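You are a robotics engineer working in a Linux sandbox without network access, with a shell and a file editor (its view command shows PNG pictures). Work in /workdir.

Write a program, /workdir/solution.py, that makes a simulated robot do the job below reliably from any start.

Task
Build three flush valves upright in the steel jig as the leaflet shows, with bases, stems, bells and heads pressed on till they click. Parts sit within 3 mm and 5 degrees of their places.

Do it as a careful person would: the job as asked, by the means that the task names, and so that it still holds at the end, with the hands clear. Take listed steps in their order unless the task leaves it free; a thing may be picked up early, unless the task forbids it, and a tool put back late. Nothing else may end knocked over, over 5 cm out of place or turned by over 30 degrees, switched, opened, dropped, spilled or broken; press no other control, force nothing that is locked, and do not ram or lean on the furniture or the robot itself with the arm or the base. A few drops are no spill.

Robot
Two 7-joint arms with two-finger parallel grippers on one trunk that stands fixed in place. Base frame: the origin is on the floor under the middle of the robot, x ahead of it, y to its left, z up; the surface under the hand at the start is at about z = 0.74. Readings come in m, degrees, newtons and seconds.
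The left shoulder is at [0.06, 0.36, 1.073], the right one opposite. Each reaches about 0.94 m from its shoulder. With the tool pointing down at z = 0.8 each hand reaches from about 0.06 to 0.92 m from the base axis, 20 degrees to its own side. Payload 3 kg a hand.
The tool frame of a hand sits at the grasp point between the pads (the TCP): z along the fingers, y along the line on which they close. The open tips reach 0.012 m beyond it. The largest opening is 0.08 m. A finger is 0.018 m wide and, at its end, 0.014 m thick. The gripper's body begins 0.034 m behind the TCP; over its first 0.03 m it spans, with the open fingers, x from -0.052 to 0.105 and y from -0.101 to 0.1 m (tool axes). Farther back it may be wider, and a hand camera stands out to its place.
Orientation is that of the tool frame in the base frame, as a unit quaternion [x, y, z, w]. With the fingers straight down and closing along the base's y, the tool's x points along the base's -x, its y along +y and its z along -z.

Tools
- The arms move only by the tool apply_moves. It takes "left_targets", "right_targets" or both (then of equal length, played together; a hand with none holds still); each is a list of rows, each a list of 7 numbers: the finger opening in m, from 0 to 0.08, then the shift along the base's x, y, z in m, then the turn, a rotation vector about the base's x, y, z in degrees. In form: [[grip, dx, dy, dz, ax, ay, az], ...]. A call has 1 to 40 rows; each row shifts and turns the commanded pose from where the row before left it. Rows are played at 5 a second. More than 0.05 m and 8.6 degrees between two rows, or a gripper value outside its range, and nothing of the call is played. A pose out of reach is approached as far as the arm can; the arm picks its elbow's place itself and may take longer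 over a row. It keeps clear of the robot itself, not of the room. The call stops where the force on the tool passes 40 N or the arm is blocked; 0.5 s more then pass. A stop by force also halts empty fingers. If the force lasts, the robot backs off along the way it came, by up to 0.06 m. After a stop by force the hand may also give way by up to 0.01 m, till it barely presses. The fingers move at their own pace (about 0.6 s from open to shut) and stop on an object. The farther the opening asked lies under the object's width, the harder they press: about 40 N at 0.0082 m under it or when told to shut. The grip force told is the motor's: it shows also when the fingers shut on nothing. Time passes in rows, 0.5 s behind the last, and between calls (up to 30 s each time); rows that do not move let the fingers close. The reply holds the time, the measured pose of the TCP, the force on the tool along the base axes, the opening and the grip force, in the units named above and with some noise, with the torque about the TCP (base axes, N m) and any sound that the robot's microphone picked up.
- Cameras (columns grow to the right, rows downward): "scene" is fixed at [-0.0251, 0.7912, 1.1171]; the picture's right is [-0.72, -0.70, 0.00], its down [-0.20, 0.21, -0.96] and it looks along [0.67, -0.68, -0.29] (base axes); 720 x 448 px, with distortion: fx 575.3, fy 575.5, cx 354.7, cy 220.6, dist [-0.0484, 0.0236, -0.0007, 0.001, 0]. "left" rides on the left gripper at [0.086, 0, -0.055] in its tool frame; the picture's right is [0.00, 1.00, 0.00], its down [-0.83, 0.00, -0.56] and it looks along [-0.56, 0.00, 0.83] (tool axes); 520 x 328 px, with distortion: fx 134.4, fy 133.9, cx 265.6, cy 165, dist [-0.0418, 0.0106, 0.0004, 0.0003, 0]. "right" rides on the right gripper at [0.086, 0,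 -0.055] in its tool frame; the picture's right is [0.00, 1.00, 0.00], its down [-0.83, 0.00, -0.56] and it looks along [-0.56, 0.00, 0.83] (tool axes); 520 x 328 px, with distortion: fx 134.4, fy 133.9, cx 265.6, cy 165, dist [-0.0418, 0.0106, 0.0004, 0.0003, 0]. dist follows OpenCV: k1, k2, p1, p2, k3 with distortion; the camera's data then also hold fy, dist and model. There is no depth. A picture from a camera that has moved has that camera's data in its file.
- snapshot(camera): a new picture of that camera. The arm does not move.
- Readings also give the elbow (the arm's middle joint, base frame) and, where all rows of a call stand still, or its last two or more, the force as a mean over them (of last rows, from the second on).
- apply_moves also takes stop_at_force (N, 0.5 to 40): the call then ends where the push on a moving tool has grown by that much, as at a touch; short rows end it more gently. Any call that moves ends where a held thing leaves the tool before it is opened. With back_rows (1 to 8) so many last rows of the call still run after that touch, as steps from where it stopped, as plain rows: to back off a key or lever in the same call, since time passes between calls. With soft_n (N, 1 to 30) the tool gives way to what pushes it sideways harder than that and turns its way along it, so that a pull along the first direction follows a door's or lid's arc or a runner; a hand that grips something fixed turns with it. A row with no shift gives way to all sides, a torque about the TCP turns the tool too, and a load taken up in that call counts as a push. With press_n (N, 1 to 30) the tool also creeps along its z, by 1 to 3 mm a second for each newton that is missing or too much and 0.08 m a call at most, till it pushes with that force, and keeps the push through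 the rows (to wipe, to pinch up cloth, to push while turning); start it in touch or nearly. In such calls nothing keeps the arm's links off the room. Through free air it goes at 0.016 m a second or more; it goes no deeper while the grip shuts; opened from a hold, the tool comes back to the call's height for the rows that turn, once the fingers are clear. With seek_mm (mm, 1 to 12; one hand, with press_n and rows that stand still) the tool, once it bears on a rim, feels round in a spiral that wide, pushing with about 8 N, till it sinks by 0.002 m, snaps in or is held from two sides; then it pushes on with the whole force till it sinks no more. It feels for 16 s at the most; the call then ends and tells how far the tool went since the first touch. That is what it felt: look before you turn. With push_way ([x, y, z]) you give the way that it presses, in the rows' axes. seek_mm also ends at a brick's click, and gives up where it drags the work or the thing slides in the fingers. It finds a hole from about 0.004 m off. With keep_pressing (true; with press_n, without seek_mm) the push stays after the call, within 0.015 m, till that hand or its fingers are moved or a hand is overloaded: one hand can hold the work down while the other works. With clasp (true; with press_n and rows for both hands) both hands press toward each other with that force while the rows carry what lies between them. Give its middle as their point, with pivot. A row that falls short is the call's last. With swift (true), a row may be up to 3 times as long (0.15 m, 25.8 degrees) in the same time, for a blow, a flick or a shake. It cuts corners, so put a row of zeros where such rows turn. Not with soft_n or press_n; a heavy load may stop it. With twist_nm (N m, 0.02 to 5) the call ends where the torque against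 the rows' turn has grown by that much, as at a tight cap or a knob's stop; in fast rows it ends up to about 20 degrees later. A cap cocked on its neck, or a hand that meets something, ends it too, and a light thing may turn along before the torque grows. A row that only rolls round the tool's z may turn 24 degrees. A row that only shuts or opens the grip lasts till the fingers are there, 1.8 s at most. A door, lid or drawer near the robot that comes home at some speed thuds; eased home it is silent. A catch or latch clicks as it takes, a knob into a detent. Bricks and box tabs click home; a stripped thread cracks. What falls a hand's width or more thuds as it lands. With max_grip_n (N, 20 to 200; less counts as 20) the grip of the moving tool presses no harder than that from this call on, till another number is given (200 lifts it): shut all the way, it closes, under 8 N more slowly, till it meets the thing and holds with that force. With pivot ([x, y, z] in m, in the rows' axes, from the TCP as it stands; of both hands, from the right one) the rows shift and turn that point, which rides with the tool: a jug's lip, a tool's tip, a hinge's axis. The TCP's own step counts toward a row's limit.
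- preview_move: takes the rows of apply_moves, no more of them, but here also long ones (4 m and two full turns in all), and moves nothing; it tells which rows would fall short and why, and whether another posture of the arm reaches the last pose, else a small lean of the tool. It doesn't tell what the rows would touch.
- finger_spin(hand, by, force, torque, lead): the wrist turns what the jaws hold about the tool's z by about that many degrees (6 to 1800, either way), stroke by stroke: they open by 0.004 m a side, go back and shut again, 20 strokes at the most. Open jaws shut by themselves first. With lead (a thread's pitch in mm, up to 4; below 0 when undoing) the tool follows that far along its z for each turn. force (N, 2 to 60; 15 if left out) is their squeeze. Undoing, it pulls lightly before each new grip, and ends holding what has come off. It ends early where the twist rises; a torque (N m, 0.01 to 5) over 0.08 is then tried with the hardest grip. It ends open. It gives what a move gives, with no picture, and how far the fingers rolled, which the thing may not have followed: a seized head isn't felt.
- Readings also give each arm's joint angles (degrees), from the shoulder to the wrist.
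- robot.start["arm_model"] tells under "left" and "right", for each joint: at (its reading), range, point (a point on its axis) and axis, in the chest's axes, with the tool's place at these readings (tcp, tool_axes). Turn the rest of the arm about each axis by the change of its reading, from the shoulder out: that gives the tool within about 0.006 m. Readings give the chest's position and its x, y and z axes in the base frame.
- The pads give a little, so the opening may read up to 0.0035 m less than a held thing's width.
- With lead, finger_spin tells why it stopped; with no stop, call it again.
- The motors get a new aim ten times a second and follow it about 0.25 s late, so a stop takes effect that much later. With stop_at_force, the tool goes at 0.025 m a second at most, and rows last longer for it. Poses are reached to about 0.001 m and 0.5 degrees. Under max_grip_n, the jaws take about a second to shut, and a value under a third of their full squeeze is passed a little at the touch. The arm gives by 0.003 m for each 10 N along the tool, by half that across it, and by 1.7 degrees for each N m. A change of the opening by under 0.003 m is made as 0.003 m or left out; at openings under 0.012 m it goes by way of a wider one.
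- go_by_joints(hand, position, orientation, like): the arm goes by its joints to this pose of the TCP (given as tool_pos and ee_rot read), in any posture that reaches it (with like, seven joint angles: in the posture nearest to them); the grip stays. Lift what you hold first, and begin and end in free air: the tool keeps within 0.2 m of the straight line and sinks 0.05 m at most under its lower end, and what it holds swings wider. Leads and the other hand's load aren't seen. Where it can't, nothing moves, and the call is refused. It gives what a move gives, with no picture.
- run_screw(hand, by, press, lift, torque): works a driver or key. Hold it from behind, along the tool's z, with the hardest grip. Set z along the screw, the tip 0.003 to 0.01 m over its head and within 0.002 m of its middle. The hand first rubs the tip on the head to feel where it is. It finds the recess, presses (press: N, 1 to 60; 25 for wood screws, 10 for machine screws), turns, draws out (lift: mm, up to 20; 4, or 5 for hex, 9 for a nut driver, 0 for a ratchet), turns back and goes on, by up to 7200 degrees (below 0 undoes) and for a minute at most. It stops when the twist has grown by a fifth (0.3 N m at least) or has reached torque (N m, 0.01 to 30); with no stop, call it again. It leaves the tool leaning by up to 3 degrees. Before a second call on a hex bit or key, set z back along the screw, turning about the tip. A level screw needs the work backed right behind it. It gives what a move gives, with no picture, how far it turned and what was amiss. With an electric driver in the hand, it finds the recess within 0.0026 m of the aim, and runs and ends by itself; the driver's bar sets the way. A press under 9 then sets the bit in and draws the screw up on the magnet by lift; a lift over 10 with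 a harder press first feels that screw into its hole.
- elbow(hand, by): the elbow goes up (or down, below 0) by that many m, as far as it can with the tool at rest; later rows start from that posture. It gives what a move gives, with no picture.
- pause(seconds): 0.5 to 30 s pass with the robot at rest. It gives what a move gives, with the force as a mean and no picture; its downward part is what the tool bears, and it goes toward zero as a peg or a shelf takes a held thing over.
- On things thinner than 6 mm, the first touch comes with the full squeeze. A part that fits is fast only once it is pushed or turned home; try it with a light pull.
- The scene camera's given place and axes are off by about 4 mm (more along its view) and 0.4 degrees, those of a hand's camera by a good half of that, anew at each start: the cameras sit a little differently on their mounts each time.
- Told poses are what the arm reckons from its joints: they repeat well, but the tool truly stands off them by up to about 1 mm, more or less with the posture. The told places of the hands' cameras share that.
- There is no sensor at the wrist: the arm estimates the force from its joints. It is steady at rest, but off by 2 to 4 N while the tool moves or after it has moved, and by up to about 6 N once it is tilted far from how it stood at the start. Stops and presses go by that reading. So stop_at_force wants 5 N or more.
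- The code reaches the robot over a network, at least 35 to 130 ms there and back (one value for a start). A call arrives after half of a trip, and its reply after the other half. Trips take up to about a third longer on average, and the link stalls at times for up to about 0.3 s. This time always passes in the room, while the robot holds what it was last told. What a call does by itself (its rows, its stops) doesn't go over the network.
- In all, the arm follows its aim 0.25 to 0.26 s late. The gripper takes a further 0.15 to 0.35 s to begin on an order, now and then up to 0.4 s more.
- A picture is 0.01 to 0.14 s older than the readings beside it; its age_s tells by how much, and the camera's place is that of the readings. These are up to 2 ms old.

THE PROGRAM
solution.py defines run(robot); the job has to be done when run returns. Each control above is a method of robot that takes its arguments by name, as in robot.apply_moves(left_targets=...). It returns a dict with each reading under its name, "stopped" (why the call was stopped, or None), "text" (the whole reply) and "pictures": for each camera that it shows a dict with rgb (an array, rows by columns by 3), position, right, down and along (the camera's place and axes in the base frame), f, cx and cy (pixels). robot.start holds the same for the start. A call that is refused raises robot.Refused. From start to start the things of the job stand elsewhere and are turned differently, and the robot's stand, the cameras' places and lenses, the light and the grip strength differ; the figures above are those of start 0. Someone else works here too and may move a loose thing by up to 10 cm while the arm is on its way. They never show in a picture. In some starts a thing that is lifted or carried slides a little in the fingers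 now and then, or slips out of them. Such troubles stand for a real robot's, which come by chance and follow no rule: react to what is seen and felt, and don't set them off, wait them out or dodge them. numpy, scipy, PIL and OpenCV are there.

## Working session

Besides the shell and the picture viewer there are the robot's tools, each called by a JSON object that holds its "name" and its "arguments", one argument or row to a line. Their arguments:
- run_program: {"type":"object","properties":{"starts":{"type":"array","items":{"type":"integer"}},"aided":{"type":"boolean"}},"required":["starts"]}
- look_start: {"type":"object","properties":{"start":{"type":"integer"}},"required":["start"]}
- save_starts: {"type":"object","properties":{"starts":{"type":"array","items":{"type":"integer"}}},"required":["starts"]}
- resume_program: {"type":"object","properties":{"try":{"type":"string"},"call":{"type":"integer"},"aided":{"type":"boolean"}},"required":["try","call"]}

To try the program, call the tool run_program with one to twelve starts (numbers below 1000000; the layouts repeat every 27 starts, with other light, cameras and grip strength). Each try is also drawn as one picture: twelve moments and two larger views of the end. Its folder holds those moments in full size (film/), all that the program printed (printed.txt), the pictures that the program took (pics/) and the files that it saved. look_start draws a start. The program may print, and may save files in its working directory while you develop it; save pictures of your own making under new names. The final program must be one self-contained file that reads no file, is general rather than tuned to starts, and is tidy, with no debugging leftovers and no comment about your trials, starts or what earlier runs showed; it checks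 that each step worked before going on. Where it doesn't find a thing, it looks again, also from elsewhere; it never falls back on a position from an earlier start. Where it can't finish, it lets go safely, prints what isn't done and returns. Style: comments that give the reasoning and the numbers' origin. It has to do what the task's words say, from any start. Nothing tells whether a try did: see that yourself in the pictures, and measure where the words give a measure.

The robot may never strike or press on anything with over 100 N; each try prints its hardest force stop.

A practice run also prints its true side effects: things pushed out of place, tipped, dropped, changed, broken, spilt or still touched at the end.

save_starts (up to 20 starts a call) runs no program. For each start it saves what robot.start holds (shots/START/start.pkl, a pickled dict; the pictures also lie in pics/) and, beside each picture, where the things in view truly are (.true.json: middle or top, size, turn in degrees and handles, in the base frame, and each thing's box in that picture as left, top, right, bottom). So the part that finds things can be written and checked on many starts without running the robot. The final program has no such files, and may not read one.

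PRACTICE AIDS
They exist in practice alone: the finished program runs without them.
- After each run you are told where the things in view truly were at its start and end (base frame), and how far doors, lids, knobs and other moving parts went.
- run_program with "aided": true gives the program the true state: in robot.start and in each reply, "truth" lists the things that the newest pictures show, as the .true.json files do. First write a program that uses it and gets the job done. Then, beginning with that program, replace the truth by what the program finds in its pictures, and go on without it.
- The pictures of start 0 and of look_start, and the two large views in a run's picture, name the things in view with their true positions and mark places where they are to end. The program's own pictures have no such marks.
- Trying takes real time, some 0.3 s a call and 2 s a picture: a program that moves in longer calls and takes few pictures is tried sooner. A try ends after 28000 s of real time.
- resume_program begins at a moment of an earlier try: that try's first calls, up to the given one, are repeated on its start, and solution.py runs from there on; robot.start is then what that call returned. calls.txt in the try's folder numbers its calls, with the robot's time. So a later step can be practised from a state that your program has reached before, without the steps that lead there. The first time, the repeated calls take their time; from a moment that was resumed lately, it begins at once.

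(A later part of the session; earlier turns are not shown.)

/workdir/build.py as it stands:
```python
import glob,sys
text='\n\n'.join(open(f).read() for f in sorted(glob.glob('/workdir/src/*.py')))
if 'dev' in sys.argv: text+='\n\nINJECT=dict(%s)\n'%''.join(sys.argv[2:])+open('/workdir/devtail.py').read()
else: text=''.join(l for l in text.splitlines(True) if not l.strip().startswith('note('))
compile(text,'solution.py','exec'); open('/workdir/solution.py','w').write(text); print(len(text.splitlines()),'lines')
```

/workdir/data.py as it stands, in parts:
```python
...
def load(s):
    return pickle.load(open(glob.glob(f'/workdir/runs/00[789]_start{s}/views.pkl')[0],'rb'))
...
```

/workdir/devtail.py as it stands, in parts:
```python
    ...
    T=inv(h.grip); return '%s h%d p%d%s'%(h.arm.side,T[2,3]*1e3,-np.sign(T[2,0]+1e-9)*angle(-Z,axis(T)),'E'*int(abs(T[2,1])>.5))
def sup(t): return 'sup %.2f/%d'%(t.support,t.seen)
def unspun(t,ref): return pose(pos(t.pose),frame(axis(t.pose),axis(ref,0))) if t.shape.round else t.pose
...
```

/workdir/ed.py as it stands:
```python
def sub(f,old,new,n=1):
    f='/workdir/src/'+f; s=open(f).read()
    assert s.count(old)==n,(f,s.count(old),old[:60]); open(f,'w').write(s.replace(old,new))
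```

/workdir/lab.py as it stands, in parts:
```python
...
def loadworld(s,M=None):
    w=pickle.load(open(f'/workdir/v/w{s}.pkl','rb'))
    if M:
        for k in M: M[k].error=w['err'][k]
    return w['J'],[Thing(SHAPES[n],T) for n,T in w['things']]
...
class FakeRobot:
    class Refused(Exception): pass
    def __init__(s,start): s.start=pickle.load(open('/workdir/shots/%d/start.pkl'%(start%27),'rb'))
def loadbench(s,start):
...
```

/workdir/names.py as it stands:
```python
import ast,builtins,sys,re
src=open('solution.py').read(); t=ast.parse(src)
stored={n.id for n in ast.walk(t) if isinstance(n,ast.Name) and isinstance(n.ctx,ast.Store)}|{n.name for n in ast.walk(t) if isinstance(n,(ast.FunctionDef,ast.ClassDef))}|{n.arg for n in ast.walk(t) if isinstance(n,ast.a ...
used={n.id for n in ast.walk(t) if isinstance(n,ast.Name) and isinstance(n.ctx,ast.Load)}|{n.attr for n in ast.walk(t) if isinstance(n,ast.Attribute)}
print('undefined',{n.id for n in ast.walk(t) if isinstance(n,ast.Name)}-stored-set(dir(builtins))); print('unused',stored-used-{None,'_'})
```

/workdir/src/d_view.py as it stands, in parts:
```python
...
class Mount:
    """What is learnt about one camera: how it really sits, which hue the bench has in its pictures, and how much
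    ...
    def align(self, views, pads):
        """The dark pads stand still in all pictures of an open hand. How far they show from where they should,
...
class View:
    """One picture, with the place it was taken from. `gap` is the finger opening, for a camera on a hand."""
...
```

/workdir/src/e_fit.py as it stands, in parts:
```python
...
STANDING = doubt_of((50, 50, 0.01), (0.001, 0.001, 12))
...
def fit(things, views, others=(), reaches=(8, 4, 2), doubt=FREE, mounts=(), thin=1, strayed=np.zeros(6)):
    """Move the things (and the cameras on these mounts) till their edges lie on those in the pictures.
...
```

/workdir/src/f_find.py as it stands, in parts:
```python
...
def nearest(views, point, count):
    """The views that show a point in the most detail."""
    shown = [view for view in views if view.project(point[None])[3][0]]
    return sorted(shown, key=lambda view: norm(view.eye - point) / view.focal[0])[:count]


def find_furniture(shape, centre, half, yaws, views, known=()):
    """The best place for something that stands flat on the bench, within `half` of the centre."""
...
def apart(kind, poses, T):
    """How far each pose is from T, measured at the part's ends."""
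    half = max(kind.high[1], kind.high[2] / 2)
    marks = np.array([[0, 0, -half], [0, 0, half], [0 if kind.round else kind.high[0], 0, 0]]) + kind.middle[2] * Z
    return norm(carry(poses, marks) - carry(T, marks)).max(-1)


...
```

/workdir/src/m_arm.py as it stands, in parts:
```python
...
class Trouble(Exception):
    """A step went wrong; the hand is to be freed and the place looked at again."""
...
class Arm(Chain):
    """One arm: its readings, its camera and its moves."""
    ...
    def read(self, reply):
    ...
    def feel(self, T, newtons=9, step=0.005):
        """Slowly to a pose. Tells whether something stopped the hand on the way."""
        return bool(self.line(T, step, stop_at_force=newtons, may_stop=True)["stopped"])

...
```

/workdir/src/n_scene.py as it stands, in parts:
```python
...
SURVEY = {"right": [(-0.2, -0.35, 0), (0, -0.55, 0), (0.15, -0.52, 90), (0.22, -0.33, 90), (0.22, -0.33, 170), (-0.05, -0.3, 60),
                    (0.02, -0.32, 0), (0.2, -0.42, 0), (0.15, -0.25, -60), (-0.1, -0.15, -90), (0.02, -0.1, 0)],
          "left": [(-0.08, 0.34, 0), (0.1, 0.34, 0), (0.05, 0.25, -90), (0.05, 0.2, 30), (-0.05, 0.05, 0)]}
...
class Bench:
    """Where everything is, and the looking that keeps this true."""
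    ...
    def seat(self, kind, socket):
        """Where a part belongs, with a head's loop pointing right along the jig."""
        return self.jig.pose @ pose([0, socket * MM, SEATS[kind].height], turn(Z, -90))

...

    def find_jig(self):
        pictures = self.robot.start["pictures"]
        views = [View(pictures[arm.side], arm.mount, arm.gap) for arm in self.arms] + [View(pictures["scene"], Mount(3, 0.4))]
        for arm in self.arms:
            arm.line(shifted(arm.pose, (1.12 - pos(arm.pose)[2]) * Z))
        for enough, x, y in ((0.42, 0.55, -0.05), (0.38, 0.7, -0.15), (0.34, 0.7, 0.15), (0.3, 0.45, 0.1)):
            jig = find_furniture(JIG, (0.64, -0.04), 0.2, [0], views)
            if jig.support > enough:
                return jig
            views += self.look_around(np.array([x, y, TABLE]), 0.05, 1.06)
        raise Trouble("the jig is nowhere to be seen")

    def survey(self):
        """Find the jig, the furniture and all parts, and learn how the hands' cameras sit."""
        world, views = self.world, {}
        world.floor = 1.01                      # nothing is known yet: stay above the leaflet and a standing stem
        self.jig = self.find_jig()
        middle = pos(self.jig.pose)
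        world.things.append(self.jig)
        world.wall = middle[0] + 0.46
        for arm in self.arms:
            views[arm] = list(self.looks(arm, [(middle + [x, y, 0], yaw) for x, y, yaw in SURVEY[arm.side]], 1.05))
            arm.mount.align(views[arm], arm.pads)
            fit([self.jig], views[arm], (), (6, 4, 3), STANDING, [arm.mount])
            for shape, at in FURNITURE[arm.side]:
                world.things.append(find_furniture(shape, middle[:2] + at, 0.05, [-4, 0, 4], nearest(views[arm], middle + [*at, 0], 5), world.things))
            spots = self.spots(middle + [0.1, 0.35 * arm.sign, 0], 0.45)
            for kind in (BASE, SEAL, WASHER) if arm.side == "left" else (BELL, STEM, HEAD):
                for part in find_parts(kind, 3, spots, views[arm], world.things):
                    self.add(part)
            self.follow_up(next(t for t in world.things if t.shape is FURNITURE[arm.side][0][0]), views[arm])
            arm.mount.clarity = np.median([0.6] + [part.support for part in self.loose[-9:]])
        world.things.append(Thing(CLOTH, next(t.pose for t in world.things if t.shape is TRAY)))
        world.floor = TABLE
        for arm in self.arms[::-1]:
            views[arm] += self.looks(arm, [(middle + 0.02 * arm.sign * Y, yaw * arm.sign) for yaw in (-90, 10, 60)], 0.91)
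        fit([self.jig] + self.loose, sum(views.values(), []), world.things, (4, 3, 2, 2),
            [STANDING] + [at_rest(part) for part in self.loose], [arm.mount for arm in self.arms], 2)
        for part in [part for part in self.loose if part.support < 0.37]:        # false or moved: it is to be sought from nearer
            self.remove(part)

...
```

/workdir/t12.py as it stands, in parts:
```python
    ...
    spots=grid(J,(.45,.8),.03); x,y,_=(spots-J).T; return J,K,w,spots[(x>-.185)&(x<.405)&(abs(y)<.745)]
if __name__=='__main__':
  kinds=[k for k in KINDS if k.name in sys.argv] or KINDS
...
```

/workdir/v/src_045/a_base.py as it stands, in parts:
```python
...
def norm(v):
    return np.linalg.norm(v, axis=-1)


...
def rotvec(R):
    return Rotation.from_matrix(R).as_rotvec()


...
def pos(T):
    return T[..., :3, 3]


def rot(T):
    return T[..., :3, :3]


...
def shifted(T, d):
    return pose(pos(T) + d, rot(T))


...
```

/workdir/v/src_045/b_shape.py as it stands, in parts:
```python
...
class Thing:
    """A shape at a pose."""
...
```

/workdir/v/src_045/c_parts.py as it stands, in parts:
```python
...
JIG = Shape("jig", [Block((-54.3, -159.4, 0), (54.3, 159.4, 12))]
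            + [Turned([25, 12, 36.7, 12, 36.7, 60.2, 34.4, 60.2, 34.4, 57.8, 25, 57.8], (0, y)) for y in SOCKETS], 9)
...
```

```bash
cd /workdir; python - <<'E'
p='src/a_base.py'; t=open(p).read()
doc='''"""Build three flush valves in the steel jig, in the leaflet's order.

The hands' cameras survey the bench, and models of the jig, the furniture and the parts are fitted to the edges in the
pictures. For each part a grasp is planned that suits both where it lies and where it must go; if there is none, the
part or a neighbour is first laid elsewhere. The part is looked at again on the approach, in the fingers and over its
seat, then lowered by feel. A push fit counts as done once it clicks, a ring once a picture shows it in its seat.
After any mishap the hand is freed, the bench is searched, and the step is planned anew.

Lengths are in metres and poses are 4 x 4 matrices in the base frame, unless a comment says otherwise.
"""
'''
open(p,'w').write(doc+t)
E
python build.py; python names.py
```

```text
2160 lines
undefined set()
unused {'face'}
```

{"name": "run_program", "arguments": {
  "starts": [243,244,245,246,247,248],
  "aided": false
}}

```text
start 243: the program ran to its end; ended at 1174 s after 824 calls; force stops 0; side effects: none; picture: runs/049_start243/film.png
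truly, at the start (base frame, m): outlet washer middle [0.467, 0.427, 0.759], turned -90.0 degrees; disc seal middle [0.569, 0.427, 0.76], turned -90.0 degrees; outlet washer middle [0.467, 0.33, 0.759], turned -90.0 degrees; disc seal middle [0.569, 0.33, 0.76], turned -90.0 degrees; outlet washer middle [0.467, 0.233, 0.759], turned -90.0 degrees; disc seal middle [0.569, 0.233, 0.76], turned -90.0 degrees; outlet base middle [0.675, 0.427, 0.787], turned -90.0 degrees; overflow stem middle [0.689, -0.223, 0.866], turned -90.0 degrees; valve bell middle [0.576, -0.225, 0.805], turned -89.0 degrees; lifting head middle [0.44, -0.128, 0.754], turned 3.0 degrees; outlet base middle [0.675, 0.33, 0.787], turned -65.0 degrees; overflow stem middle [0.715, -0.295, 0.768], turned 34.0 degrees; valve bell middle [0.577, -0.322, 0.805], turned -49.0 degrees; lifting head middle [0.396, -0.267, 0.758], turned 148.0 degrees; outlet base middle [0.675, 0.233, 0.787], turned -40.0 degrees; overflow stem middle [0.888, -0.385, 0.763], turned -92.0 degrees
truly, at the end (base frame, m): outlet washer middle [0.59, 0.01, 0.801], turned -128.0 degrees; disc seal middle [0.59, 0.12, 0.812], turned -97.0 degrees; disc seal middle [0.589, 0.01, 0.812], turned -126.0 degrees; outlet washer middle [0.591, -0.1, 0.801], turned -159.0 degrees; disc seal middle [0.591, -0.1, 0.812], turned -90.0 degrees; outlet base middle [0.591, -0.1, 0.797], turned -99.0 degrees; overflow stem middle [0.59, 0.12, 0.928], turned -60.0 degrees; valve bell middle [0.591, -0.1, 0.89], turned -79.0 degrees; lifting head middle [0.591, -0.116, 1.034], turned -91.0 degrees; outlet base middle [0.59, 0.01, 0.797], turned -135.0 degrees; overflow stem middle [0.591, -0.1, 0.928], turned -60.0 degrees; valve bell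 middle [0.59, 0.01, 0.89], turned -160.0 degrees; lifting head middle [0.59, 0.104, 1.034], turned -90.0 degrees; outlet base middle [0.59, 0.12, 0.797], turned -40.0 degrees; overflow stem middle [0.589, 0.01, 0.928], turned -161.0 degrees; valve bell middle [0.59, 0.12, 0.89], turned 134.0 degrees
Not this time: the seal slipped out of the fingers.
All three valves are built.

start 244: the program ran to its end; ended at 1074 s after 778 calls; force stops 0; side effects: none; picture: runs/049_start244/film.png
truly, at the start (base frame, m): outlet washer middle [0.467, 0.377, 0.759], turned -90.0 degrees; disc seal middle [0.569, 0.377, 0.76], turned -90.0 degrees; outlet washer middle [0.467, 0.28, 0.759], turned -90.0 degrees; disc seal middle [0.569, 0.28, 0.76], turned -90.0 degrees; outlet washer middle [0.467, 0.183, 0.759], turned -90.0 degrees; disc seal middle [0.569, 0.183, 0.76], turned -90.0 degrees; outlet base middle [0.675, 0.377, 0.787], turned -90.0 degrees; overflow stem middle [0.681, -0.263, 0.866], turned -90.0 degrees; valve bell middle [0.4, -0.067, 0.776], turned 123.0 degrees; lifting head middle [0.479, -0.188, 0.754], turned 9.0 degrees; outlet base middle [0.675, 0.28, 0.787], turned -65.0 degrees; overflow stem middle [0.774, -0.365, 0.763], turned 0.0 degrees; valve bell middle [0.569, -0.36, 0.805], turned -50.0 degrees; lifting head middle [0.421, -0.355, 0.76], turned 126.0 degrees; outlet base middle [0.675, 0.183, 0.787], turned -40.0 degrees; overflow stem middle [0.886, -0.472, 0.764], turned -68.0 degrees
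truly, at the end (base frame, m): disc seal middle [0.589, 0.071, 0.812], turned -140.0 degrees; disc seal middle [0.59, -0.04, 0.812], turned -121.0 degrees; outlet washer middle [0.589, -0.15, 0.801], turned -131.0 degrees; disc seal middle [0.589, -0.15, 0.812], turned -60.0 degrees; outlet base middle [0.59, -0.039, 0.797], turned -170.0 degrees; overflow stem middle [0.589, 0.071, 0.928], turned -91.0 degrees; valve bell middle [0.59, 0.071, 0.89], turned 18.0 degrees; lifting head middle [0.59, -0.056, 1.034], turned -89.0 degrees; outlet base middle [0.589, -0.15, 0.797], turned -55.0 degrees; overflow stem middle [0.59, -0.04, 0.928], turned -120.0 degrees; valve bell middle [0.59, -0.039, 0.89], turned -11.0 degrees; lifting head middle [0.589, -0.166, 1.034], turned -92.0 degrees; outlet base middle [0.59, 0.071, 0.797], turned -60.0 degrees; overflow stem middle [0.589, -0.15, 0.928], turned 123.0 degrees; valve bell middle [0.589, -0.15, 0.89], turned 30.0 degrees; lifting head middle [0.589, 0.054, 1.034], turned -90.0 degrees
All three valves are built.

start 245: the program ran to its end; ended at 1159 s after 855 calls; force stops 0; side effects: none; picture: runs/049_start245/film.png
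truly, at the start (base frame, m): outlet washer middle [0.417, 0.327, 0.759], turned -90.0 degrees; disc seal middle [0.519, 0.327, 0.76], turned -90.0 degrees; outlet washer middle [0.417, 0.23, 0.759], turned -90.0 degrees; disc seal middle [0.519, 0.23, 0.76], turned -90.0 degrees; outlet washer middle [0.417, 0.133, 0.759], turned -90.0 degrees; disc seal middle [0.519, 0.133, 0.76], turned -90.0 degrees; outlet base middle [0.625, 0.327, 0.787], turned -90.0 degrees; overflow stem middle [0.714, -0.359, 0.764], turned 33.0 degrees; valve bell middle [0.519, -0.313, 0.805], turned -90.0 degrees; lifting head middle [0.419, -0.143, 0.754], turned -18.0 degrees; outlet base middle [0.625, 0.23, 0.787], turned -65.0 degrees; overflow stem middle [0.631, -0.41, 0.866], turned -90.0 degrees; valve bell middle [0.519, -0.41, 0.805], turned -50.0 degrees; lifting head middle [0.351, -0.305, 0.758], turned -10.0 degrees; outlet base middle [0.625, 0.133, 0.787], turned -40.0 degrees; overflow stem middle [0.654, -0.548, 0.764], turned -99.0 degrees
truly, at the end (base frame, m): outlet washer middle [0.541, 0.02, 0.801], turned -130.0 degrees; disc seal middle [0.54, 0.02, 0.812], turned -150.0 degrees; outlet washer middle [0.54, -0.09, 0.801], turned -120.0 degrees; disc seal middle [0.54, -0.09, 0.812], turned -99.0 degrees; outlet washer middle [0.54, -0.201, 0.801], turned -51.0 degrees; disc seal middle [0.54, -0.201, 0.812], turned -120.0 degrees; outlet base middle [0.54, -0.09, 0.797], turned 170.0 degrees; overflow stem middle [0.54, -0.09, 0.928], turned -49.0 degrees; valve bell middle [0.54, -0.201, 0.89], turned -90.0 degrees; lifting head middle [0.54, -0.107, 1.034], turned -91.0 degrees; outlet base middle [0.541, 0.02, 0.797], turned -105.0 degrees;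 overflow stem middle [0.54, 0.02, 0.928], turned -47.0 degrees; valve bell middle [0.541, 0.02, 0.89], turned 100.0 degrees; lifting head middle [0.54, 0.004, 1.034], turned -90.0 degrees; outlet base middle [0.54, -0.201, 0.797], turned -51.0 degrees; overflow stem middle [0.54, -0.201, 0.928], turned -91.0 degrees
All three valves are built.

start 246: the program ran to its end; ended at 1054 s after 786 calls; force stops 0; side effects: none; picture: runs/049_start246/film.png
truly, at the start (base frame, m): outlet washer middle [0.467, 0.327, 0.759], turned -90.0 degrees; disc seal middle [0.569, 0.327, 0.76], turned -90.0 degrees; outlet washer middle [0.467, 0.23, 0.759], turned -90.0 degrees; disc seal middle [0.569, 0.23, 0.76], turned -90.0 degrees; outlet washer middle [0.467, 0.133, 0.759], turned -90.0 degrees; disc seal middle [0.569, 0.133, 0.76], turned -90.0 degrees; outlet base middle [0.675, 0.327, 0.787], turned -90.0 degrees; overflow stem middle [0.788, -0.367, 0.764], turned 3.0 degrees; valve bell middle [0.408, -0.142, 0.776], turned 164.0 degrees; lifting head middle [0.429, -0.271, 0.76], turned 160.0 degrees; outlet base middle [0.675, 0.23, 0.787], turned -65.0 degrees; overflow stem middle [0.646, -0.286, 0.768], turned 173.0 degrees; valve bell middle [0.567, -0.411, 0.805], turned -50.0 degrees; lifting head middle [0.386, -0.498, 0.757], turned 125.0 degrees; outlet base middle [0.675, 0.133, 0.787], turned -40.0 degrees; overflow stem middle [0.738, -0.522, 0.768], turned 82.0 degrees
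truly, at the end (base frame, m): disc seal middle [0.591, 0.02, 0.812], turned -123.0 degrees; disc seal middle [0.589, -0.2, 0.812], turned -111.0 degrees; outlet base middle [0.59, -0.201, 0.797], turned 180.0 degrees; overflow stem middle [0.589, -0.2, 0.928], turned -31.0 degrees; valve bell middle [0.591, 0.02, 0.89], turned 30.0 degrees; lifting head middle [0.591, 0.004, 1.034], turned -90.0 degrees; outlet base middle [0.59, -0.09, 0.797], turned -85.0 degrees; overflow stem middle [0.591, 0.02, 0.928], turned 176.0 degrees; valve bell middle [0.59, -0.201, 0.89], turned 0.0 degrees; lifting head middle [0.589, -0.217, 1.034], turned -90.0 degrees; outlet base middle [0.591, 0.02, 0.797], turned -99.0 degrees; overflow stem middle [0.59, -0.089, 0.928], turned -57.0 degrees; valve bell middle [0.59, -0.09, 0.89], turned 171.0 degrees; lifting head middle [0.59, -0.105, 1.034], turned -90.0 degrees
Not this time: the stem lies otherwise than planned for.
All three valves are built.

start 247: the program ran to its end; ended at 1143 s after 790 calls; force stops 0; side effects: none; picture: runs/049_start247/film.png
truly, at the start (base frame, m): outlet washer middle [0.412, 0.324, 0.759], turned -87.0 degrees; disc seal middle [0.514, 0.329, 0.76], turned -87.0 degrees; outlet washer middle [0.417, 0.227, 0.759], turned -87.0 degrees; disc seal middle [0.519, 0.232, 0.76], turned -87.0 degrees; outlet washer middle [0.423, 0.13, 0.759], turned -87.0 degrees; disc seal middle [0.524, 0.135, 0.76], turned -87.0 degrees; outlet base middle [0.62, 0.335, 0.787], turned -87.0 degrees; overflow stem middle [0.631, -0.313, 0.866], turned -90.0 degrees; valve bell middle [0.362, -0.176, 0.776], turned -159.0 degrees; lifting head middle [0.37, -0.322, 0.76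], turned -142.0 degrees; outlet base middle [0.625, 0.238, 0.787], turned -62.0 degrees; overflow stem middle [0.494, -0.47, 0.769], turned -134.0 degrees; valve bell middle [0.519, -0.41, 0.805], turned -50.0 degrees; lifting head middle [0.368, -0.407, 0.76], turned -148.0 degrees; outlet base middle [0.63, 0.141, 0.787], turned -37.0 degrees; overflow stem middle [0.834, -0.545, 0.764], turned -58.0 degrees
truly, at the end (base frame, m): disc seal middle [0.539, 0.02, 0.812], turned -147.0 degrees; disc seal middle [0.539, -0.09, 0.812], turned -93.0 degrees; disc seal middle [0.539, -0.201, 0.812], turned -121.0 degrees; outlet base middle [0.54, 0.02, 0.797], turned -176.0 degrees; overflow stem middle [0.54, 0.02, 0.928], turned -111.0 degrees; valve bell middle [0.54, 0.02, 0.89], turned 52.0 degrees; lifting head middle [0.54, 0.004, 1.034], turned -90.0 degrees; outlet base middle [0.54, -0.089, 0.797], turned -123.0 degrees; overflow stem middle [0.54, -0.201, 0.928], turned -52.0 degrees; valve bell middle [0.54, -0.2, 0.89], turned -60.0 degrees; lifting head middle [0.539, -0.106, 1.034], turned -92.0 degrees; outlet base middle [0.54, -0.2, 0.797], turned -68.0 degrees; overflow stem middle [0.539, -0.09, 0.928], turned -9.0 degrees; valve bell middle [0.54, -0.089, 0.89], turned -124.0 degrees; lifting head middle [0.54, -0.217, 1.034], turned -89.0 degrees
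All three valves are built.

start 248: the program ran to its end; ended at 6935 s after 5688 calls; force stops 1, the hardest at 40 N; side effects: fv base2 on the floor; picture: runs/049_start248/film.png
truly, at the start (base frame, m): outlet washer middle [0.567, 0.427, 0.759], turned -90.0 degrees; disc seal middle [0.669, 0.427, 0.76], turned -90.0 degrees; outlet washer middle [0.567, 0.33, 0.759], turned -90.0 degrees; disc seal middle [0.669, 0.33, 0.76], turned -90.0 degrees; outlet washer middle [0.567, 0.233, 0.759], turned -90.0 degrees; disc seal middle [0.669, 0.233, 0.76], turned -90.0 degrees; outlet base middle [0.775, 0.427, 0.787], turned -90.0 degrees; overflow stem middle [0.785, -0.217, 0.866], turned -90.0 degrees; valve bell middle [0.547, -0.053, 0.776], turned 112.0 degrees; lifting head middle [0.699, -0.212, 0.76], turned 61.0 degrees; outlet base middle [0.775, 0.33, 0.787], turned -65.0 degrees; overflow stem middle [0.823, -0.285, 0.765], turned 166.0 degrees; valve bell middle [0.672, -0.314, 0.805], turned -50.0 degrees; lifting head middle [0.562, -0.32, 0.76], turned -90.0 degrees; outlet base middle [0.775, 0.233, 0.787], turned -40.0 degrees; overflow stem middle [0.849, -0.479, 0.763], turned -81.0 degrees
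truly, at the end (base frame, m): outlet washer middle [0.682, -0.092, 0.803], turned -142.0 degrees; disc seal middle [0.669, 0.427, 0.76], turned -90.0 degrees; outlet washer middle [0.678, 0.019, 0.803], turned -148.0 degrees; disc seal middle [0.673, 0.337, 0.76], turned -92.0 degrees; outlet washer middle [0.679, 0.131, 0.803], turned -45.0 degrees; disc seal middle [0.669, 0.233, 0.76], turned -91.0 degrees; outlet base middle [0.635, 0.336, 0.785], turned -37.0 degrees; overflow stem middle [0.785, -0.217, 0.866], turned -90.0 degrees; valve bell middle [0.543, -0.052, 0.776], turned 113.0 degrees; lifting head middle [0.699, -0.212, 0.76], turned 61.0 degrees; outlet base middle [0.151, -0.898, 0.035], turned 130.0 degrees; overflow stem middle [0.823, -0.285, 0.765], turned 166.0 degrees; valve bell middle [0.672, -0.314, 0.805], turned -50.0 degrees; lifting head middle [0.562, -0.32, 0.76], turned -90.0 degrees; outlet base middle [0.827, 0.013, 0.775], turned 0.0 degrees; overflow stem middle [0.849, -0.479, 0.763], turned -81.0 degrees
Not this time: the base does not go home.
Not this time: the base does not go home.
Not this time: the base does not go home.
Not this time: the base does not go home.
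Not this time: the base does not go home.
Not this time: the base slipped out of the fingers.
Not this time: the base does not go home.
Not this time: the base does not go home.
Not this time: the base does not go home.
Not this time: the base slipped out of the fingers.
Not this time: the base does not go home.
Not this time: the base does not go home.
Not this time: the base does not go home.
Not this time: the base does not go home.
Not this time: the base does not go home.
Not this time: the base slipped out of the fingers.
Not this time: the base does not go home.
Not this time: the base does not go home.
Not this time: the base does not go home.
Not this time: the base does not go home.
Not this time: the base does not go home.
Not this time: the base does not go home.
Not this time: the base does not go home.
Not this time: the base slipped out of the fingers.
Not this time: the base does not go home.
Not this time: the base does not go home.
Not this time: the base does not go home.
Not this time: the base slipped out of the fingers.
Not this time: the base does not go home.
Not this time: the base does not go home.
Not this time: the base does not go home.
Not this time: the base does not go home.
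Not this time: the base does not go home.
Not this time: the base does not go home.
Not this time: the base does not go home.
While clearing up: the base slipped out of the fingers.
Valve 1 from the left lacks its base, seal, stem, bell, head.
Valve 2 from the left lacks its base, seal, stem, bell, head.
Valve 3 from the left lacks its base, seal, stem, bell, head.
```

View /workdir/runs/049_start248/film.png

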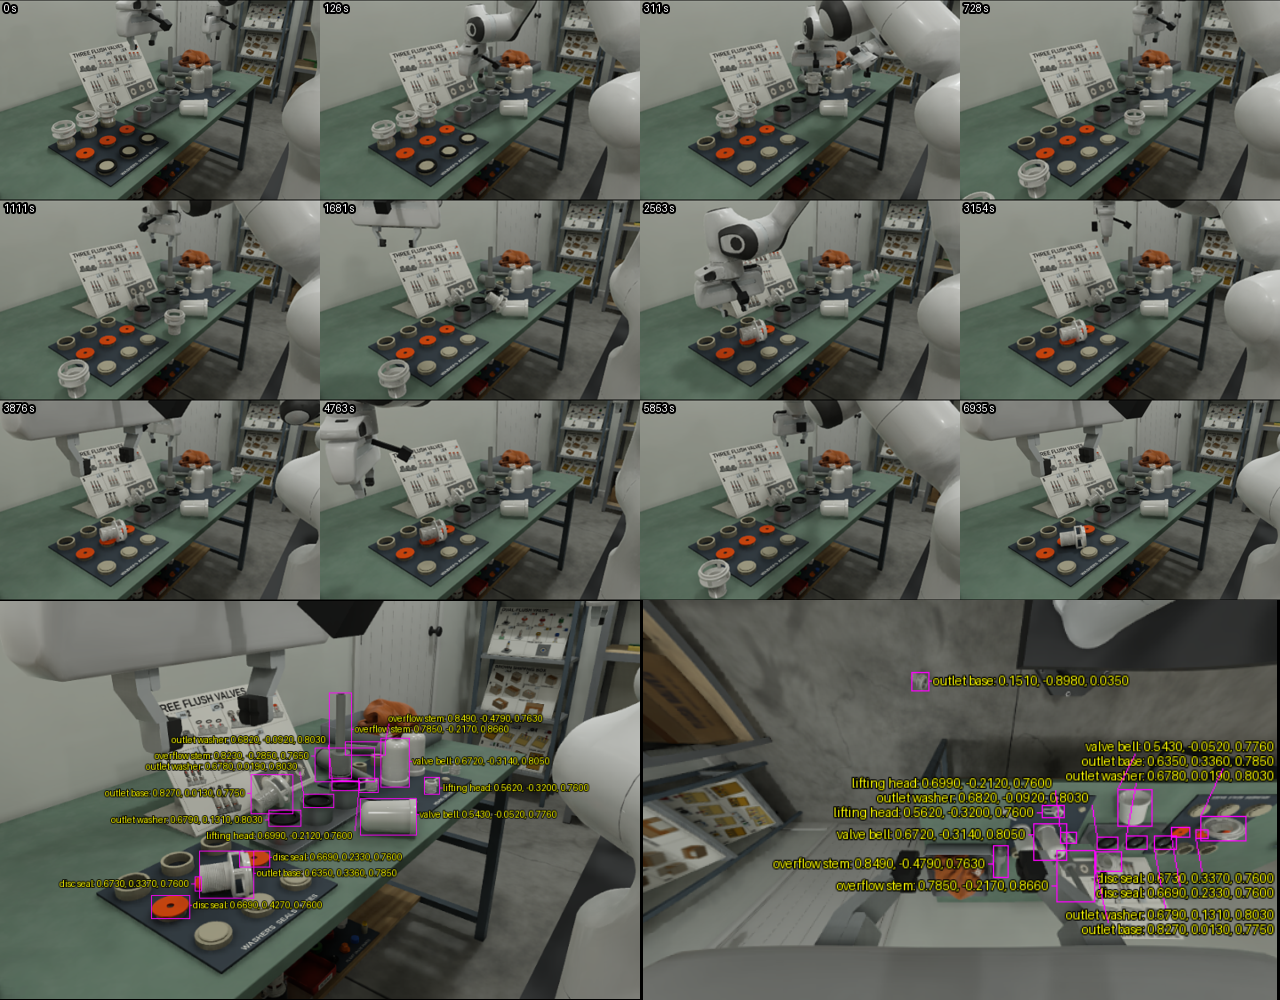

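```bash
cd /workdir; ls runs/049_start248 runs/049_start248/pics | head -60 | tr '\n' ' '; ls runs/049_start248/pics | wc -l; cat runs/049_start248/pics/$(ls runs/049_start248/pics | grep json | sed -n 5p); head -30 runs/049_start248/calls.txt | tr '\n' ';'
```

```text
runs/049_start248: calls.txt film film.png pics printed.txt solution.py  runs/049_start248/pics: 000_left.json 000_left.png 000_right.json 000_right.png 000_scene.json 000_scene.png 007_left.json 007_left.png 011_left.json 011_left.png 014_left.json 014_left.png 019_left.json 019_left.png 023_left.json 023_left.png 030_right.json 030_right.png 033_right.json 033_right.png 037_right.json 037_right.png 041_right.json 041_right.png 045_right.json 045_right.png 049_right.json 049_right.png 052_right.json 052_right.png 056_right.json 056_right.png 059_right.json 059_right.png 064_right.json 064_right.png 069_right.json 069_right.png 073_right.json 073_right.png 076_right.json 076_right.png 080_right.json 080_right.png 087_left.json 087_left.png 091_left.json 091_left.png 094_left.json 094_left.png 099_left.json 2410
{"position": [0.6937, 0.3613, 1.1051], "right": [-0.0003, 1.0, 0.0051], "down": [0.8279, -0.0025, 0.5609], "along": [0.5609, 0.0044, -0.8279], "f": 134.4, "cx": 265.6, "cy": 165.0, "fy": 133.9, "dist": [-0.0418, 0.0106, 0.0004, 0.0003, 0], "model": "radial", "age_s": 0.047}1 1.8 s apply_moves;2 3.3 s apply_moves;3 6.2 s go_by_joints;4 7.5 s go_by_joints;5 8.6 s pause;6 8.7 s snapshot;7 10.8 s go_by_joints;8 11.8 s pause;9 11.9 s snapshot;10 14.5 s go_by_joints;11 15.6 s pause;12 15.6 s snapshot;13 17.8 s go_by_joints;14 19.9 s go_by_joints;15 20.9 s pause;16 21.0 s snapshot;17 23.0 s go_by_joints;18 24.1 s pause;19 24.1 s snapshot;20 32.8 s go_by_joints;21 35.3 s go_by_joints;22 37.2 s go_by_joints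;23 38.3 s pause;24 38.4 s snapshot;25 40.4 s go_by_joints;26 41.5 s pause;27 41.5 s snapshot;28 44.3 s go_by_joints;29 45.4 s pause;30 45.5 s snapshot;
```

```bash
cd /workdir; cat t27.py; cat data.py | head -30; ls runs/049_start248/pics | grep png | head -40 | tr '\n' ' '; python -c "
import pickle;d=pickle.load(open('shots/5/start.pkl','rb'));print(d['left_tool_pos'],d['right_tool_pos'])"; cat runs/049_start248/pics/000_left.json
```

```text
from lab import *
for st in map(int,sys.argv[1:]):
    t0=time.time(); d,M,V,sc=loadviews(st); _,ref=loadworld(st); s=SimpleNamespace(truth=alltruth(d))
    first=[View(d['start']['pictures'][h],M[h],.08) for h in('left','right')]+[sc]
    j0=find_furniture(JIG,(.64,-.04),.2,[0],first)
    J,K,R,L=furnish(d,M,V); out=[]
    for side,views,kinds in(('l',L,(BASE,SEAL,WASHER)),('r',R,(BELL,STEM,HEAD))):
        sp=grid(J+[.1,.35 if side=='l' else -.35,0],.45,.007); x,y,_=(sp-J).T; sp=sp[(x>-.24)&(x<.46)&(abs(y)<.8)]
        for kind in kinds:
            f=find_parts(kind,3,sp,views,K); K+=f
            dd=[min(apart(kind,t.pose,r.pose) for r in ref if r.shape is kind)*1e3 for t in f]
            out.append('%s %d %.2f%s'%(kind.name[:3],len(f),min(t.support for t in f),' OFF%d'%max(dd) if max(dd)>5 else ''))
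    print(st,'jig0 %.2f/%d'%(j0.support,norm(pos(j0.pose)-J)*1e3),'F',' '.join('%.2f'%t.support for t in K[:5]),'|',' '.join(out),'%ds'%(time.time()-t0),flush=True)
import pickle,glob
def load(s):
    return pickle.load(open(glob.glob(f'/workdir/runs/00[789]_start{s}/views.pkl')[0],'rb'))
def truth(d):
    t=d['start']['truth']; return t['things'] if isinstance(t,dict) else t
000_left.png 000_right.png 000_scene.png 007_left.png 011_left.png 014_left.png 019_left.png 023_left.png 030_right.png 033_right.png 037_right.png 041_right.png 045_right.png 049_right.png 052_right.png 056_right.png 059_right.png 064_right.png 069_right.png 073_right.png 076_right.png 080_right.png 087_left.png 091_left.png 094_left.png 099_left.png 1000_left.png 1004_left.png 1007_left.png 1010_left.png 1013_left.png 1018_left.png 1021_left.png 1034_left.png 1038_left.png 103_left.png 1042_left.png 1050_left.png 1052_right.png 1061_left.png [0.5927, 0.2888, 1.0091] [0.5737, -0.2564, 1.0631]
{"position": [0.5322, 0.1868, 1.1331], "right": [-0.0023, 1.0, 0.0009], "down": [0.8272, 0.0014, 0.5618], "along": [0.5618, 0.0021, -0.8272], "f": 134.4, "cx": 265.6, "cy": 165.0, "fy": 133.9, "dist": [-0.0418, 0.0106, 0.0004, 0.0003, 0], "model": "radial", "age_s": 0.036}
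```

{"name": "save_starts", "arguments": {
  "starts": [248]
}}

```text
shots/248: start.pkl, pics/000_scene.true.json, pics/000_right.true.json, pics/000_left.true.json
```

```bash
cd /workdir; export OMP_NUM_THREADS=1 OPENBLAS_NUM_THREADS=1; cat > t54.py <<'E'
# replay the survey of a final-build run from its pictures
from lab import *
import json,os
def pics(run):
    out=[]
    for f in sorted(glob.glob(run+'/pics/*.json'),key=lambda f:int(os.path.basename(f).split('_')[0])):
        if 'true' in f: continue
        d=json.load(open(f)); d['rgb']=cv2.imread(f[:-4]+'png')[:,:,::-1].copy(); d['n']=int(os.path.basename(f).split('_')[0]); d['cam']=f.split('_')[-1][:-5]; out.append(d)
        if len(out)>60: break
    return out
def replay(run,st,verbose=True):
    P=pics(run); b=Bench(FakeRobot(st))
    if os.path.exists('shots/%d/start.pkl'%st): b.robot.start=pickle.load(open('shots/%d/start.pkl'%st,'rb')); b=Bench(b.robot)
    first={p['cam']:p for p in P if p['n']==0}; b.robot.start['pictures']=first
    rest=[p for p in P if p['n']]
    def looks(arm,places,height):
        for pt,yaw in places:
            if rest[0]['cam']!=arm.side: return
            yield View(rest.pop(0),arm.mount,.08)
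    b.looks=looks
    for a in b.arms: a.line=lambda *a,**k:None
    return b
if __name__=='__main__':
    _fit=fit
    import lab
    def fit2(things,views,*a,**k):
        _fit(things,views,*a,**k)
        if things[0].shape is JIG: print('jig fit',len(things),len(views),pos(things[0].pose)*1e3,'yaw %.1f'%np.degrees(rotvec(rot(things[0].pose))[2]),'sup %.2f/%d'%(things[0].support,things[0].seen))
    lab.fit=fit2
    b=replay(sys.argv[1],int(sys.argv[2])); b.survey()
    for t in b.world.things: print(t.shape.name,t.middle*1e3,'%.2f'%t.support)
    for a in b.arms: print(a.mount.error*[1e3,1e3,1e3,57,57,57],a.mount.expected*[1e3,1e3,1e3,57,57,57],a.mount.clarity)
E
python t54.py runs/049_start248 248; python -c "
import json;print([ (t['name'],t['centre']) for t in (lambda d: d['things'] if isinstance(d,dict) else d)(json.load(open('shots/248/pics/000_scene.true.json')))][:4])"
```

```text
jig fit 1 3 [689.4815  13.2254 740.0001] yaw -0.2 sup 0.44/687
jig fit 1 3 [678.8462  20.722  739.9998] yaw 0.4 sup 0.44/696
jig fit 1 3 [678.1611 131.3028 739.9999] yaw 0.2 sup 0.32/699
jig fit 1 3 [691.8505   5.8554 740.0001] yaw 0.1 sup 0.38/689
jig fit 1 3 [690.2168 121.6316 740.    ] yaw -0.1 sup 0.30/701
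jig fit 1 3 [678.2015   7.795  740.    ] yaw 0.2 sup 0.32/690
jig fit 1 5 [678.8706  20.2067 739.9998] yaw 0.0 sup 0.28/1120
jig fit 1 11 [680.6353  18.594  739.9998] yaw -0.1 sup 0.36/2002
jig fit 19 22 [681.6383  18.6517 739.9996] yaw -0.4 sup 0.32/2219
robot [   0.    0. 1140.] 0.00
jig [681.6383  18.6517 770.0996] 0.32
left mat [664.7549 330.4642 752.4998] 0.44
base [774.586  427.9457 788.7907] 0.69
base [774.5309 331.0854 788.7586] 0.66
base [774.7322 233.8914 788.3933] 0.70
seal [668.5439 428.148  760.3555] 0.74
seal [668.6155 234.0375 759.7417] 0.80
seal [668.5596 331.2965 759.82  ] 0.75
washer [566.7799 428.0854 759.4417] 0.78
washer [566.6005 331.7749 759.1236] 0.72
washer [566.6676 234.7099 758.6707] 0.71
right mat [ 669.397  -313.5239  756.6501] 0.59
leaflet [949.5201  14.9235 873.4238] 0.57
tray [ 914.9567 -650.3424  770.    ] 0.40
bell [547.1744 -52.4298 776.4381] 0.80
bell [ 672.1049 -313.502   805.9821] 0.81
bell [ 672.0257 -410.5286  805.9084] 0.81
stem [ 784.3907 -216.8857  865.7858] 0.65
stem [ 821.7394 -283.9117  765.291 ] 0.67
stem [ 848.2999 -478.4921  763.2572] 0.54
head [ 561.8371 -319.9815  761.1643] 0.81
head [ 579.8117 -469.9437  757.8429] 0.77
head [ 698.991  -211.1443  761.0102] 0.78
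cloth [ 899.9767 -665.3623  825.    ] 0.00
[-0.8701 -0.2109 -1.1907 -0.0565  0.0377 -0.0007] [-0.8654 -0.0259 -0.9157 -0.0019 -0.0183  0.0373] 0.735193901177694
[-0.4427  0.5668  5.2421  0.2142 -0.0062  0.0963] [-0.5517  0.2546  5.3973  0.0082 -0.0174  0.0106] 0.6992313733248678
[('outlet washer', [0.567, 0.427, 0.759]), ('disc seal', [0.669, 0.427, 0.76]), ('outlet washer', [0.567, 0.33, 0.759]), ('disc seal', [0.669, 0.33, 0.76])]
```

```bash
cd /workdir; export OMP_NUM_THREADS=1 OPENBLAS_NUM_THREADS=1; ls -d runs/04*_start* runs/03*_start* | wc -l; du -sh runs; df -h . | tail -1; for r in runs/030_start131 runs/036* runs/040* ; do echo $r $(ls $r/pics | grep png | sort -n | head -28 | sed 's/.*_//;s/.png//' | cut -c1 | tr -d '\n'); done | head -20
cat > t55.py <<'E'
from t54 import *
import lab
for run in sys.argv[1:]:
    st=int(run.split('start')[1]); P=pics(run); b=Bench(FakeRobot(st)); A={a.side:a for a in b.arms}
    first={p['cam']:p for p in P if p['n']==0}; rest=[p for p in P if p['n']]
    seq=''.join(p['cam'][0] for p in rest[:22])
    if seq!='l'*5+'r'*14+'lll': print(run,'other sequence',seq); continue
    v0=[View(first[a.side],a.mount,.08) for a in b.arms]+[View(first['scene'],Mount(3,.4))]
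    V=[View(p,A[p['cam']].mount,.08) for p in rest[:22]]
    j=find_furniture(JIG,(.64,-.04),.2,[0],v0); J=pos(loadworld(st%27)[1][0].pose); out=['%.2f/%d'%(j.support,norm(pos(j.pose)-J)*1e3)]
    for a,vs in zip(b.arms,(V[:5],V[5:16])):
        a.mount.align(vs,a.pads)
        k=find_furniture(JIG,pos(j.pose),.12,[-4,0,4],nearest(vs,j.middle,5)); out.append('| %.2f/%d'%(k.support,norm(pos(k.pose)-J)*1e3)); j=k
        fit([j],vs,(),(6,4,3),STANDING,[a.mount]); out.append('%.2f/%d'%(j.support,norm(pos(j.pose)-J)*1e3))
    k=find_furniture(JIG,pos(j.pose),.03,[-4,0,4],V[16:]); out.append('| %.2f/%d'%(k.support,norm(pos(k.pose)-J)*1e3))
    w=Thing(JIG,shifted(k.pose,[-.011,.01,0])); fit([w],V[16:],(),(6,4,3,2),STANDING); out.append('wrong %.2f/%d'%(w.support,norm(pos(w.pose)-J)*1e3))
    print(run[5:],*out,flush=True)
E
ls -d runs/049_* runs/048_* runs/047_* | xargs -P2 -n12 python t55.py
```

```text
76
7.1G	runs
/dev/vda        252G  8.6G   73G  11% /
runs/030_start131
runs/036_start115
runs/036_start116
runs/036_start117
runs/036_start118
runs/036_start119
runs/036_start120
runs/040_start118 rrrrrrrr
048_start237 0.58/4 | 0.71/1 0.72/1 | 0.71/1 0.69/0 | 0.76/0 wrong 0.29/13
047_start189 0.48/5 | 0.60/3 0.62/2 | 0.72/3 0.70/1 | 0.68/1 wrong 0.25/14
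048_start238 0.50/2 | 0.67/0 0.71/1 | 0.66/1 0.64/0 | 0.70/0 wrong 0.28/13
047_start190 0.61/3 | 0.69/2 0.73/1 | 0.72/0 0.70/0 | 0.75/1 wrong 0.27/12
048_start239 0.60/3 | 0.65/3 0.67/2 | 0.65/0 0.69/0 | 0.67/0 wrong 0.27/14
047_start192 0.52/0 | 0.68/3 0.69/3 | 0.76/2 0.76/1 | 0.69/1 wrong 0.26/14
048_start240 0.50/5 | 0.62/2 0.66/2 | 0.58/1 0.61/1 | 0.63/1 wrong 0.26/11
047_start194 0.45/0 | 0.63/5 0.70/3 | 0.49/3 0.57/1 | 0.60/1 wrong 0.23/14
048_start241 0.55/8 | 0.75/2 0.77/2 | 0.68/2 0.71/1 | 0.72/1 wrong 0.28/12
047_start195 0.52/0 | 0.67/2 0.68/1 | 0.59/0 0.57/0 | 0.68/0 wrong 0.24/12
048_start242 0.53/2 | 0.57/3 0.61/2 | 0.67/2 0.72/0 | 0.60/0 wrong 0.25/13
047_start196 0.49/4 | 0.75/1 0.78/1 | 0.66/3 0.75/1 | 0.78/1 wrong 0.30/12
049_start243 0.45/6 | 0.74/2 0.74/2 | 0.64/1 0.61/1 | 0.66/1 wrong 0.27/13
048_start224 0.57/0 | 0.74/1 0.75/1 | 0.68/1 0.72/0 | 0.68/0 wrong 0.27/13
049_start244 0.56/2 | 0.68/1 0.69/1 | 0.76/0 0.72/1 | 0.73/0 wrong 0.27/13
048_start228 0.46/5 | 0.75/2 0.77/2 | 0.60/1 0.64/1 | 0.70/1 wrong 0.28/12
049_start245 0.52/3 | 0.68/1 0.69/1 | 0.72/0 0.66/1 | 0.69/0 wrong 0.27/14
048_start229 0.43/3 | 0.70/2 0.71/1 | 0.63/2 0.64/1 | 0.72/1 wrong 0.27/12
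049_start246 0.51/3 | 0.75/3 0.76/2 | 0.70/1 0.73/0 | 0.66/1 wrong 0.28/13
048_start232 0.49/2 | 0.68/2 0.73/1 | 0.65/1 0.61/2 | 0.71/2 wrong 0.27/11
runs/049_start247 other sequence rrlllllrrrrrrrrrrrrrrl
049_start248 0.44/15 | 0.72/2 0.72/2 | 0.70/0 0.71/0 | 0.71/1 wrong 0.28/14
runs/048_start235 other sequence rrlllllrrrrrrrrrrrrrrl
048_start236 0.49/0 | 0.73/2 0.74/2 | 0.66/1 0.68/0 | 0.72/1 wrong 0.28/13ls: cannot access 'runs/030_start131/pics': No such file or directory
ls: cannot access 'runs/036_start115/pics': No such file or directory
ls: cannot access 'runs/036_start116/pics': No such file or directory
ls: cannot access 'runs/036_start117/pics': No such file or directory
ls: cannot access 'runs/036_start118/pics': No such file or directory
ls: cannot access 'runs/036_start119/pics': No such file or directory
ls: cannot access 'runs/036_start120/pics': No such file or directory
```

```bash
cd /workdir; export OMP_NUM_THREADS=1 OPENBLAS_NUM_THREADS=1; python - <<'E'
from ed import sub
sub('n_scene.py','''    def find_jig(self):
        pictures''','''    def find_jig(self):
        """The jig's rough place, from the first pictures and as many more as it takes."""
        pictures''')
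sub('n_scene.py','''    def survey(self):
        """Find the jig, the furniture and all parts, and learn how the hands' cameras sit."""
        world, views = self.world, {}
        world.floor = 1.01                      # nothing is known yet: stay above the leaflet and a standing stem
        self.jig = self.find_jig()
        middle = pos(self.jig.pose)
        world.things.append(self.jig)
        world.wall = middle[0] + 0.46
        for arm in self.arms:
            views[arm] = list(self.looks(arm, [(middle + [x, y, 0], yaw) for x, y, yaw in SURVEY[arm.side]], 1.05))
            arm.mount.align(views[arm], arm.pads)
            fit([self.jig], views[arm], (), (6, 4, 3), STANDING, [arm.mount])
''','''    def refind_jig(self, views):
        """The jig has likenesses a centimetre aside and a socket farther on, so better pictures get a new search, not just
        a finer fit. Tells whether it shows clearly: in its true place half of its edges or more do, beside it under a third."""
        jig = find_furniture(JIG, pos(self.jig.pose), 0.12, [-4, 0, 4], nearest(views, self.jig.middle, 6) or views, self.loose)
        if clear := jig.support > 0.4:
            self.jig.pose, self.world.wall = jig.pose, pos(jig.pose)[0] + 0.46
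        return clear

    def survey(self):
        """Find the jig, the furniture and all parts, and learn how the hands' cameras sit."""
        world, views, close = self.world, {}, []
        world.floor = 1.01                      # nothing is known yet: stay above the leaflet and a standing stem
        self.jig = self.find_jig()
        middle = pos(self.jig.pose)
        world.things.append(self.jig)
        world.wall = middle[0] + 0.46
        for arm in self.arms:
            views[arm] = list(self.looks(arm, [(middle + [x, y, 0], yaw) for x, y, yaw in SURVEY[arm.side]], 1.05))
            arm.mount.align(views[arm], arm.pads)
            self.refind_jig(views[arm])
            fit([self.jig], views[arm], (), (6, 4, 3), STANDING, [arm.mount])
            middle = pos(self.jig.pose)
''')
sub('n_scene.py','''        for arm in self.arms[::-1]:
            views[arm] += self.looks(arm, [(middle + 0.02 * arm.sign * Y, yaw * arm.sign) for yaw in (-90, 10, 60)], 0.91)
        fit([self.jig] + self.loose, sum(views.values(), []), world.things, (4, 3, 2, 2),
''','''        for yaws, height in ((-90, 10, 60), 0.91), ((-40, 35, 100), 0.88):
            for arm in self.arms[::-1]:
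                close += self.looks(arm, [(middle + 0.02 * arm.sign * Y, yaw * arm.sign) for yaw in yaws], height)
            if close and self.refind_jig(close):
                break
        else:
            raise Trouble("the jig does not show clearly enough to build in it")
        fit([self.jig] + self.loose, sum(views.values(), close), world.things, (4, 3, 2, 2),
''')
E
cat > t56.py <<'E'
from t54 import *
for run in sys.argv[1:]:
    st=int(run.split('start')[1]); t=time.time()
    try: b=replay(run,st); b.survey()
    except Trouble as e: print(run,e); continue
    ref=loadworld(st%27)[1]
    print(run[5:],'jig %.2f'%b.jig.support,(pos(b.jig.pose)-pos(ref[0].pose))[:2]*1e3,len(b.loose),'min %.2f'%min(t.support for t in b.loose),'off',[(t.shape.name,int(d*1e3)) for t in b.loose if (d:=min(apart(t.shape,t.pose,r.pose) for r in ref if r.shape is t.shape))>.005],'%d s'%(time.time()-t),flush=True)
E
ls -d runs/049_* runs/047_* | xargs -P2 -n6 python t56.py
```

```text
047_start189 jig 0.68 [-1.7679 -0.9075] 18 min 0.63 off [] 30 s
049_start243 jig 0.66 [-1.0044 -0.9967] 18 min 0.58 off [] 33 s
047_start190 jig 0.74 [ 0.5991 -1.0102] 18 min 0.50 off [] 33 s
049_start244 jig 0.72 [-0.4466 -0.4652] 18 min 0.55 off [] 33 s
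047_start192 jig 0.71 [-1.5255 -1.2362] 18 min 0.47 off [] 33 s
049_start245 jig 0.69 [-0.0628  0.1195] 17 min 0.60 off [] 33 s
049_start246 jig 0.73 [-1.4066 -0.7962] 18 min 0.50 off [] 30 s
047_start194 jig 0.60 [-1.1556 -0.0659] 18 min 0.45 off [] 33 s
047_start195 jig 0.66 [0.7549 0.0516] 18 min 0.48 off [] 33 s
049_start247 jig 0.68 [ 0.465  -0.3002] 18 min 0.48 off [] 35 s
049_start248 jig 0.72 [-0.6561  0.9521] 18 min 0.55 off [] 31 s
047_start196 jig 0.77 [ 0.8378 -1.0339] 18 min 0.63 off [] 34 s
```

```bash
cd /workdir; python build.py; python names.py
```

```text
2176 lines
undefined set()
unused {'face'}
```

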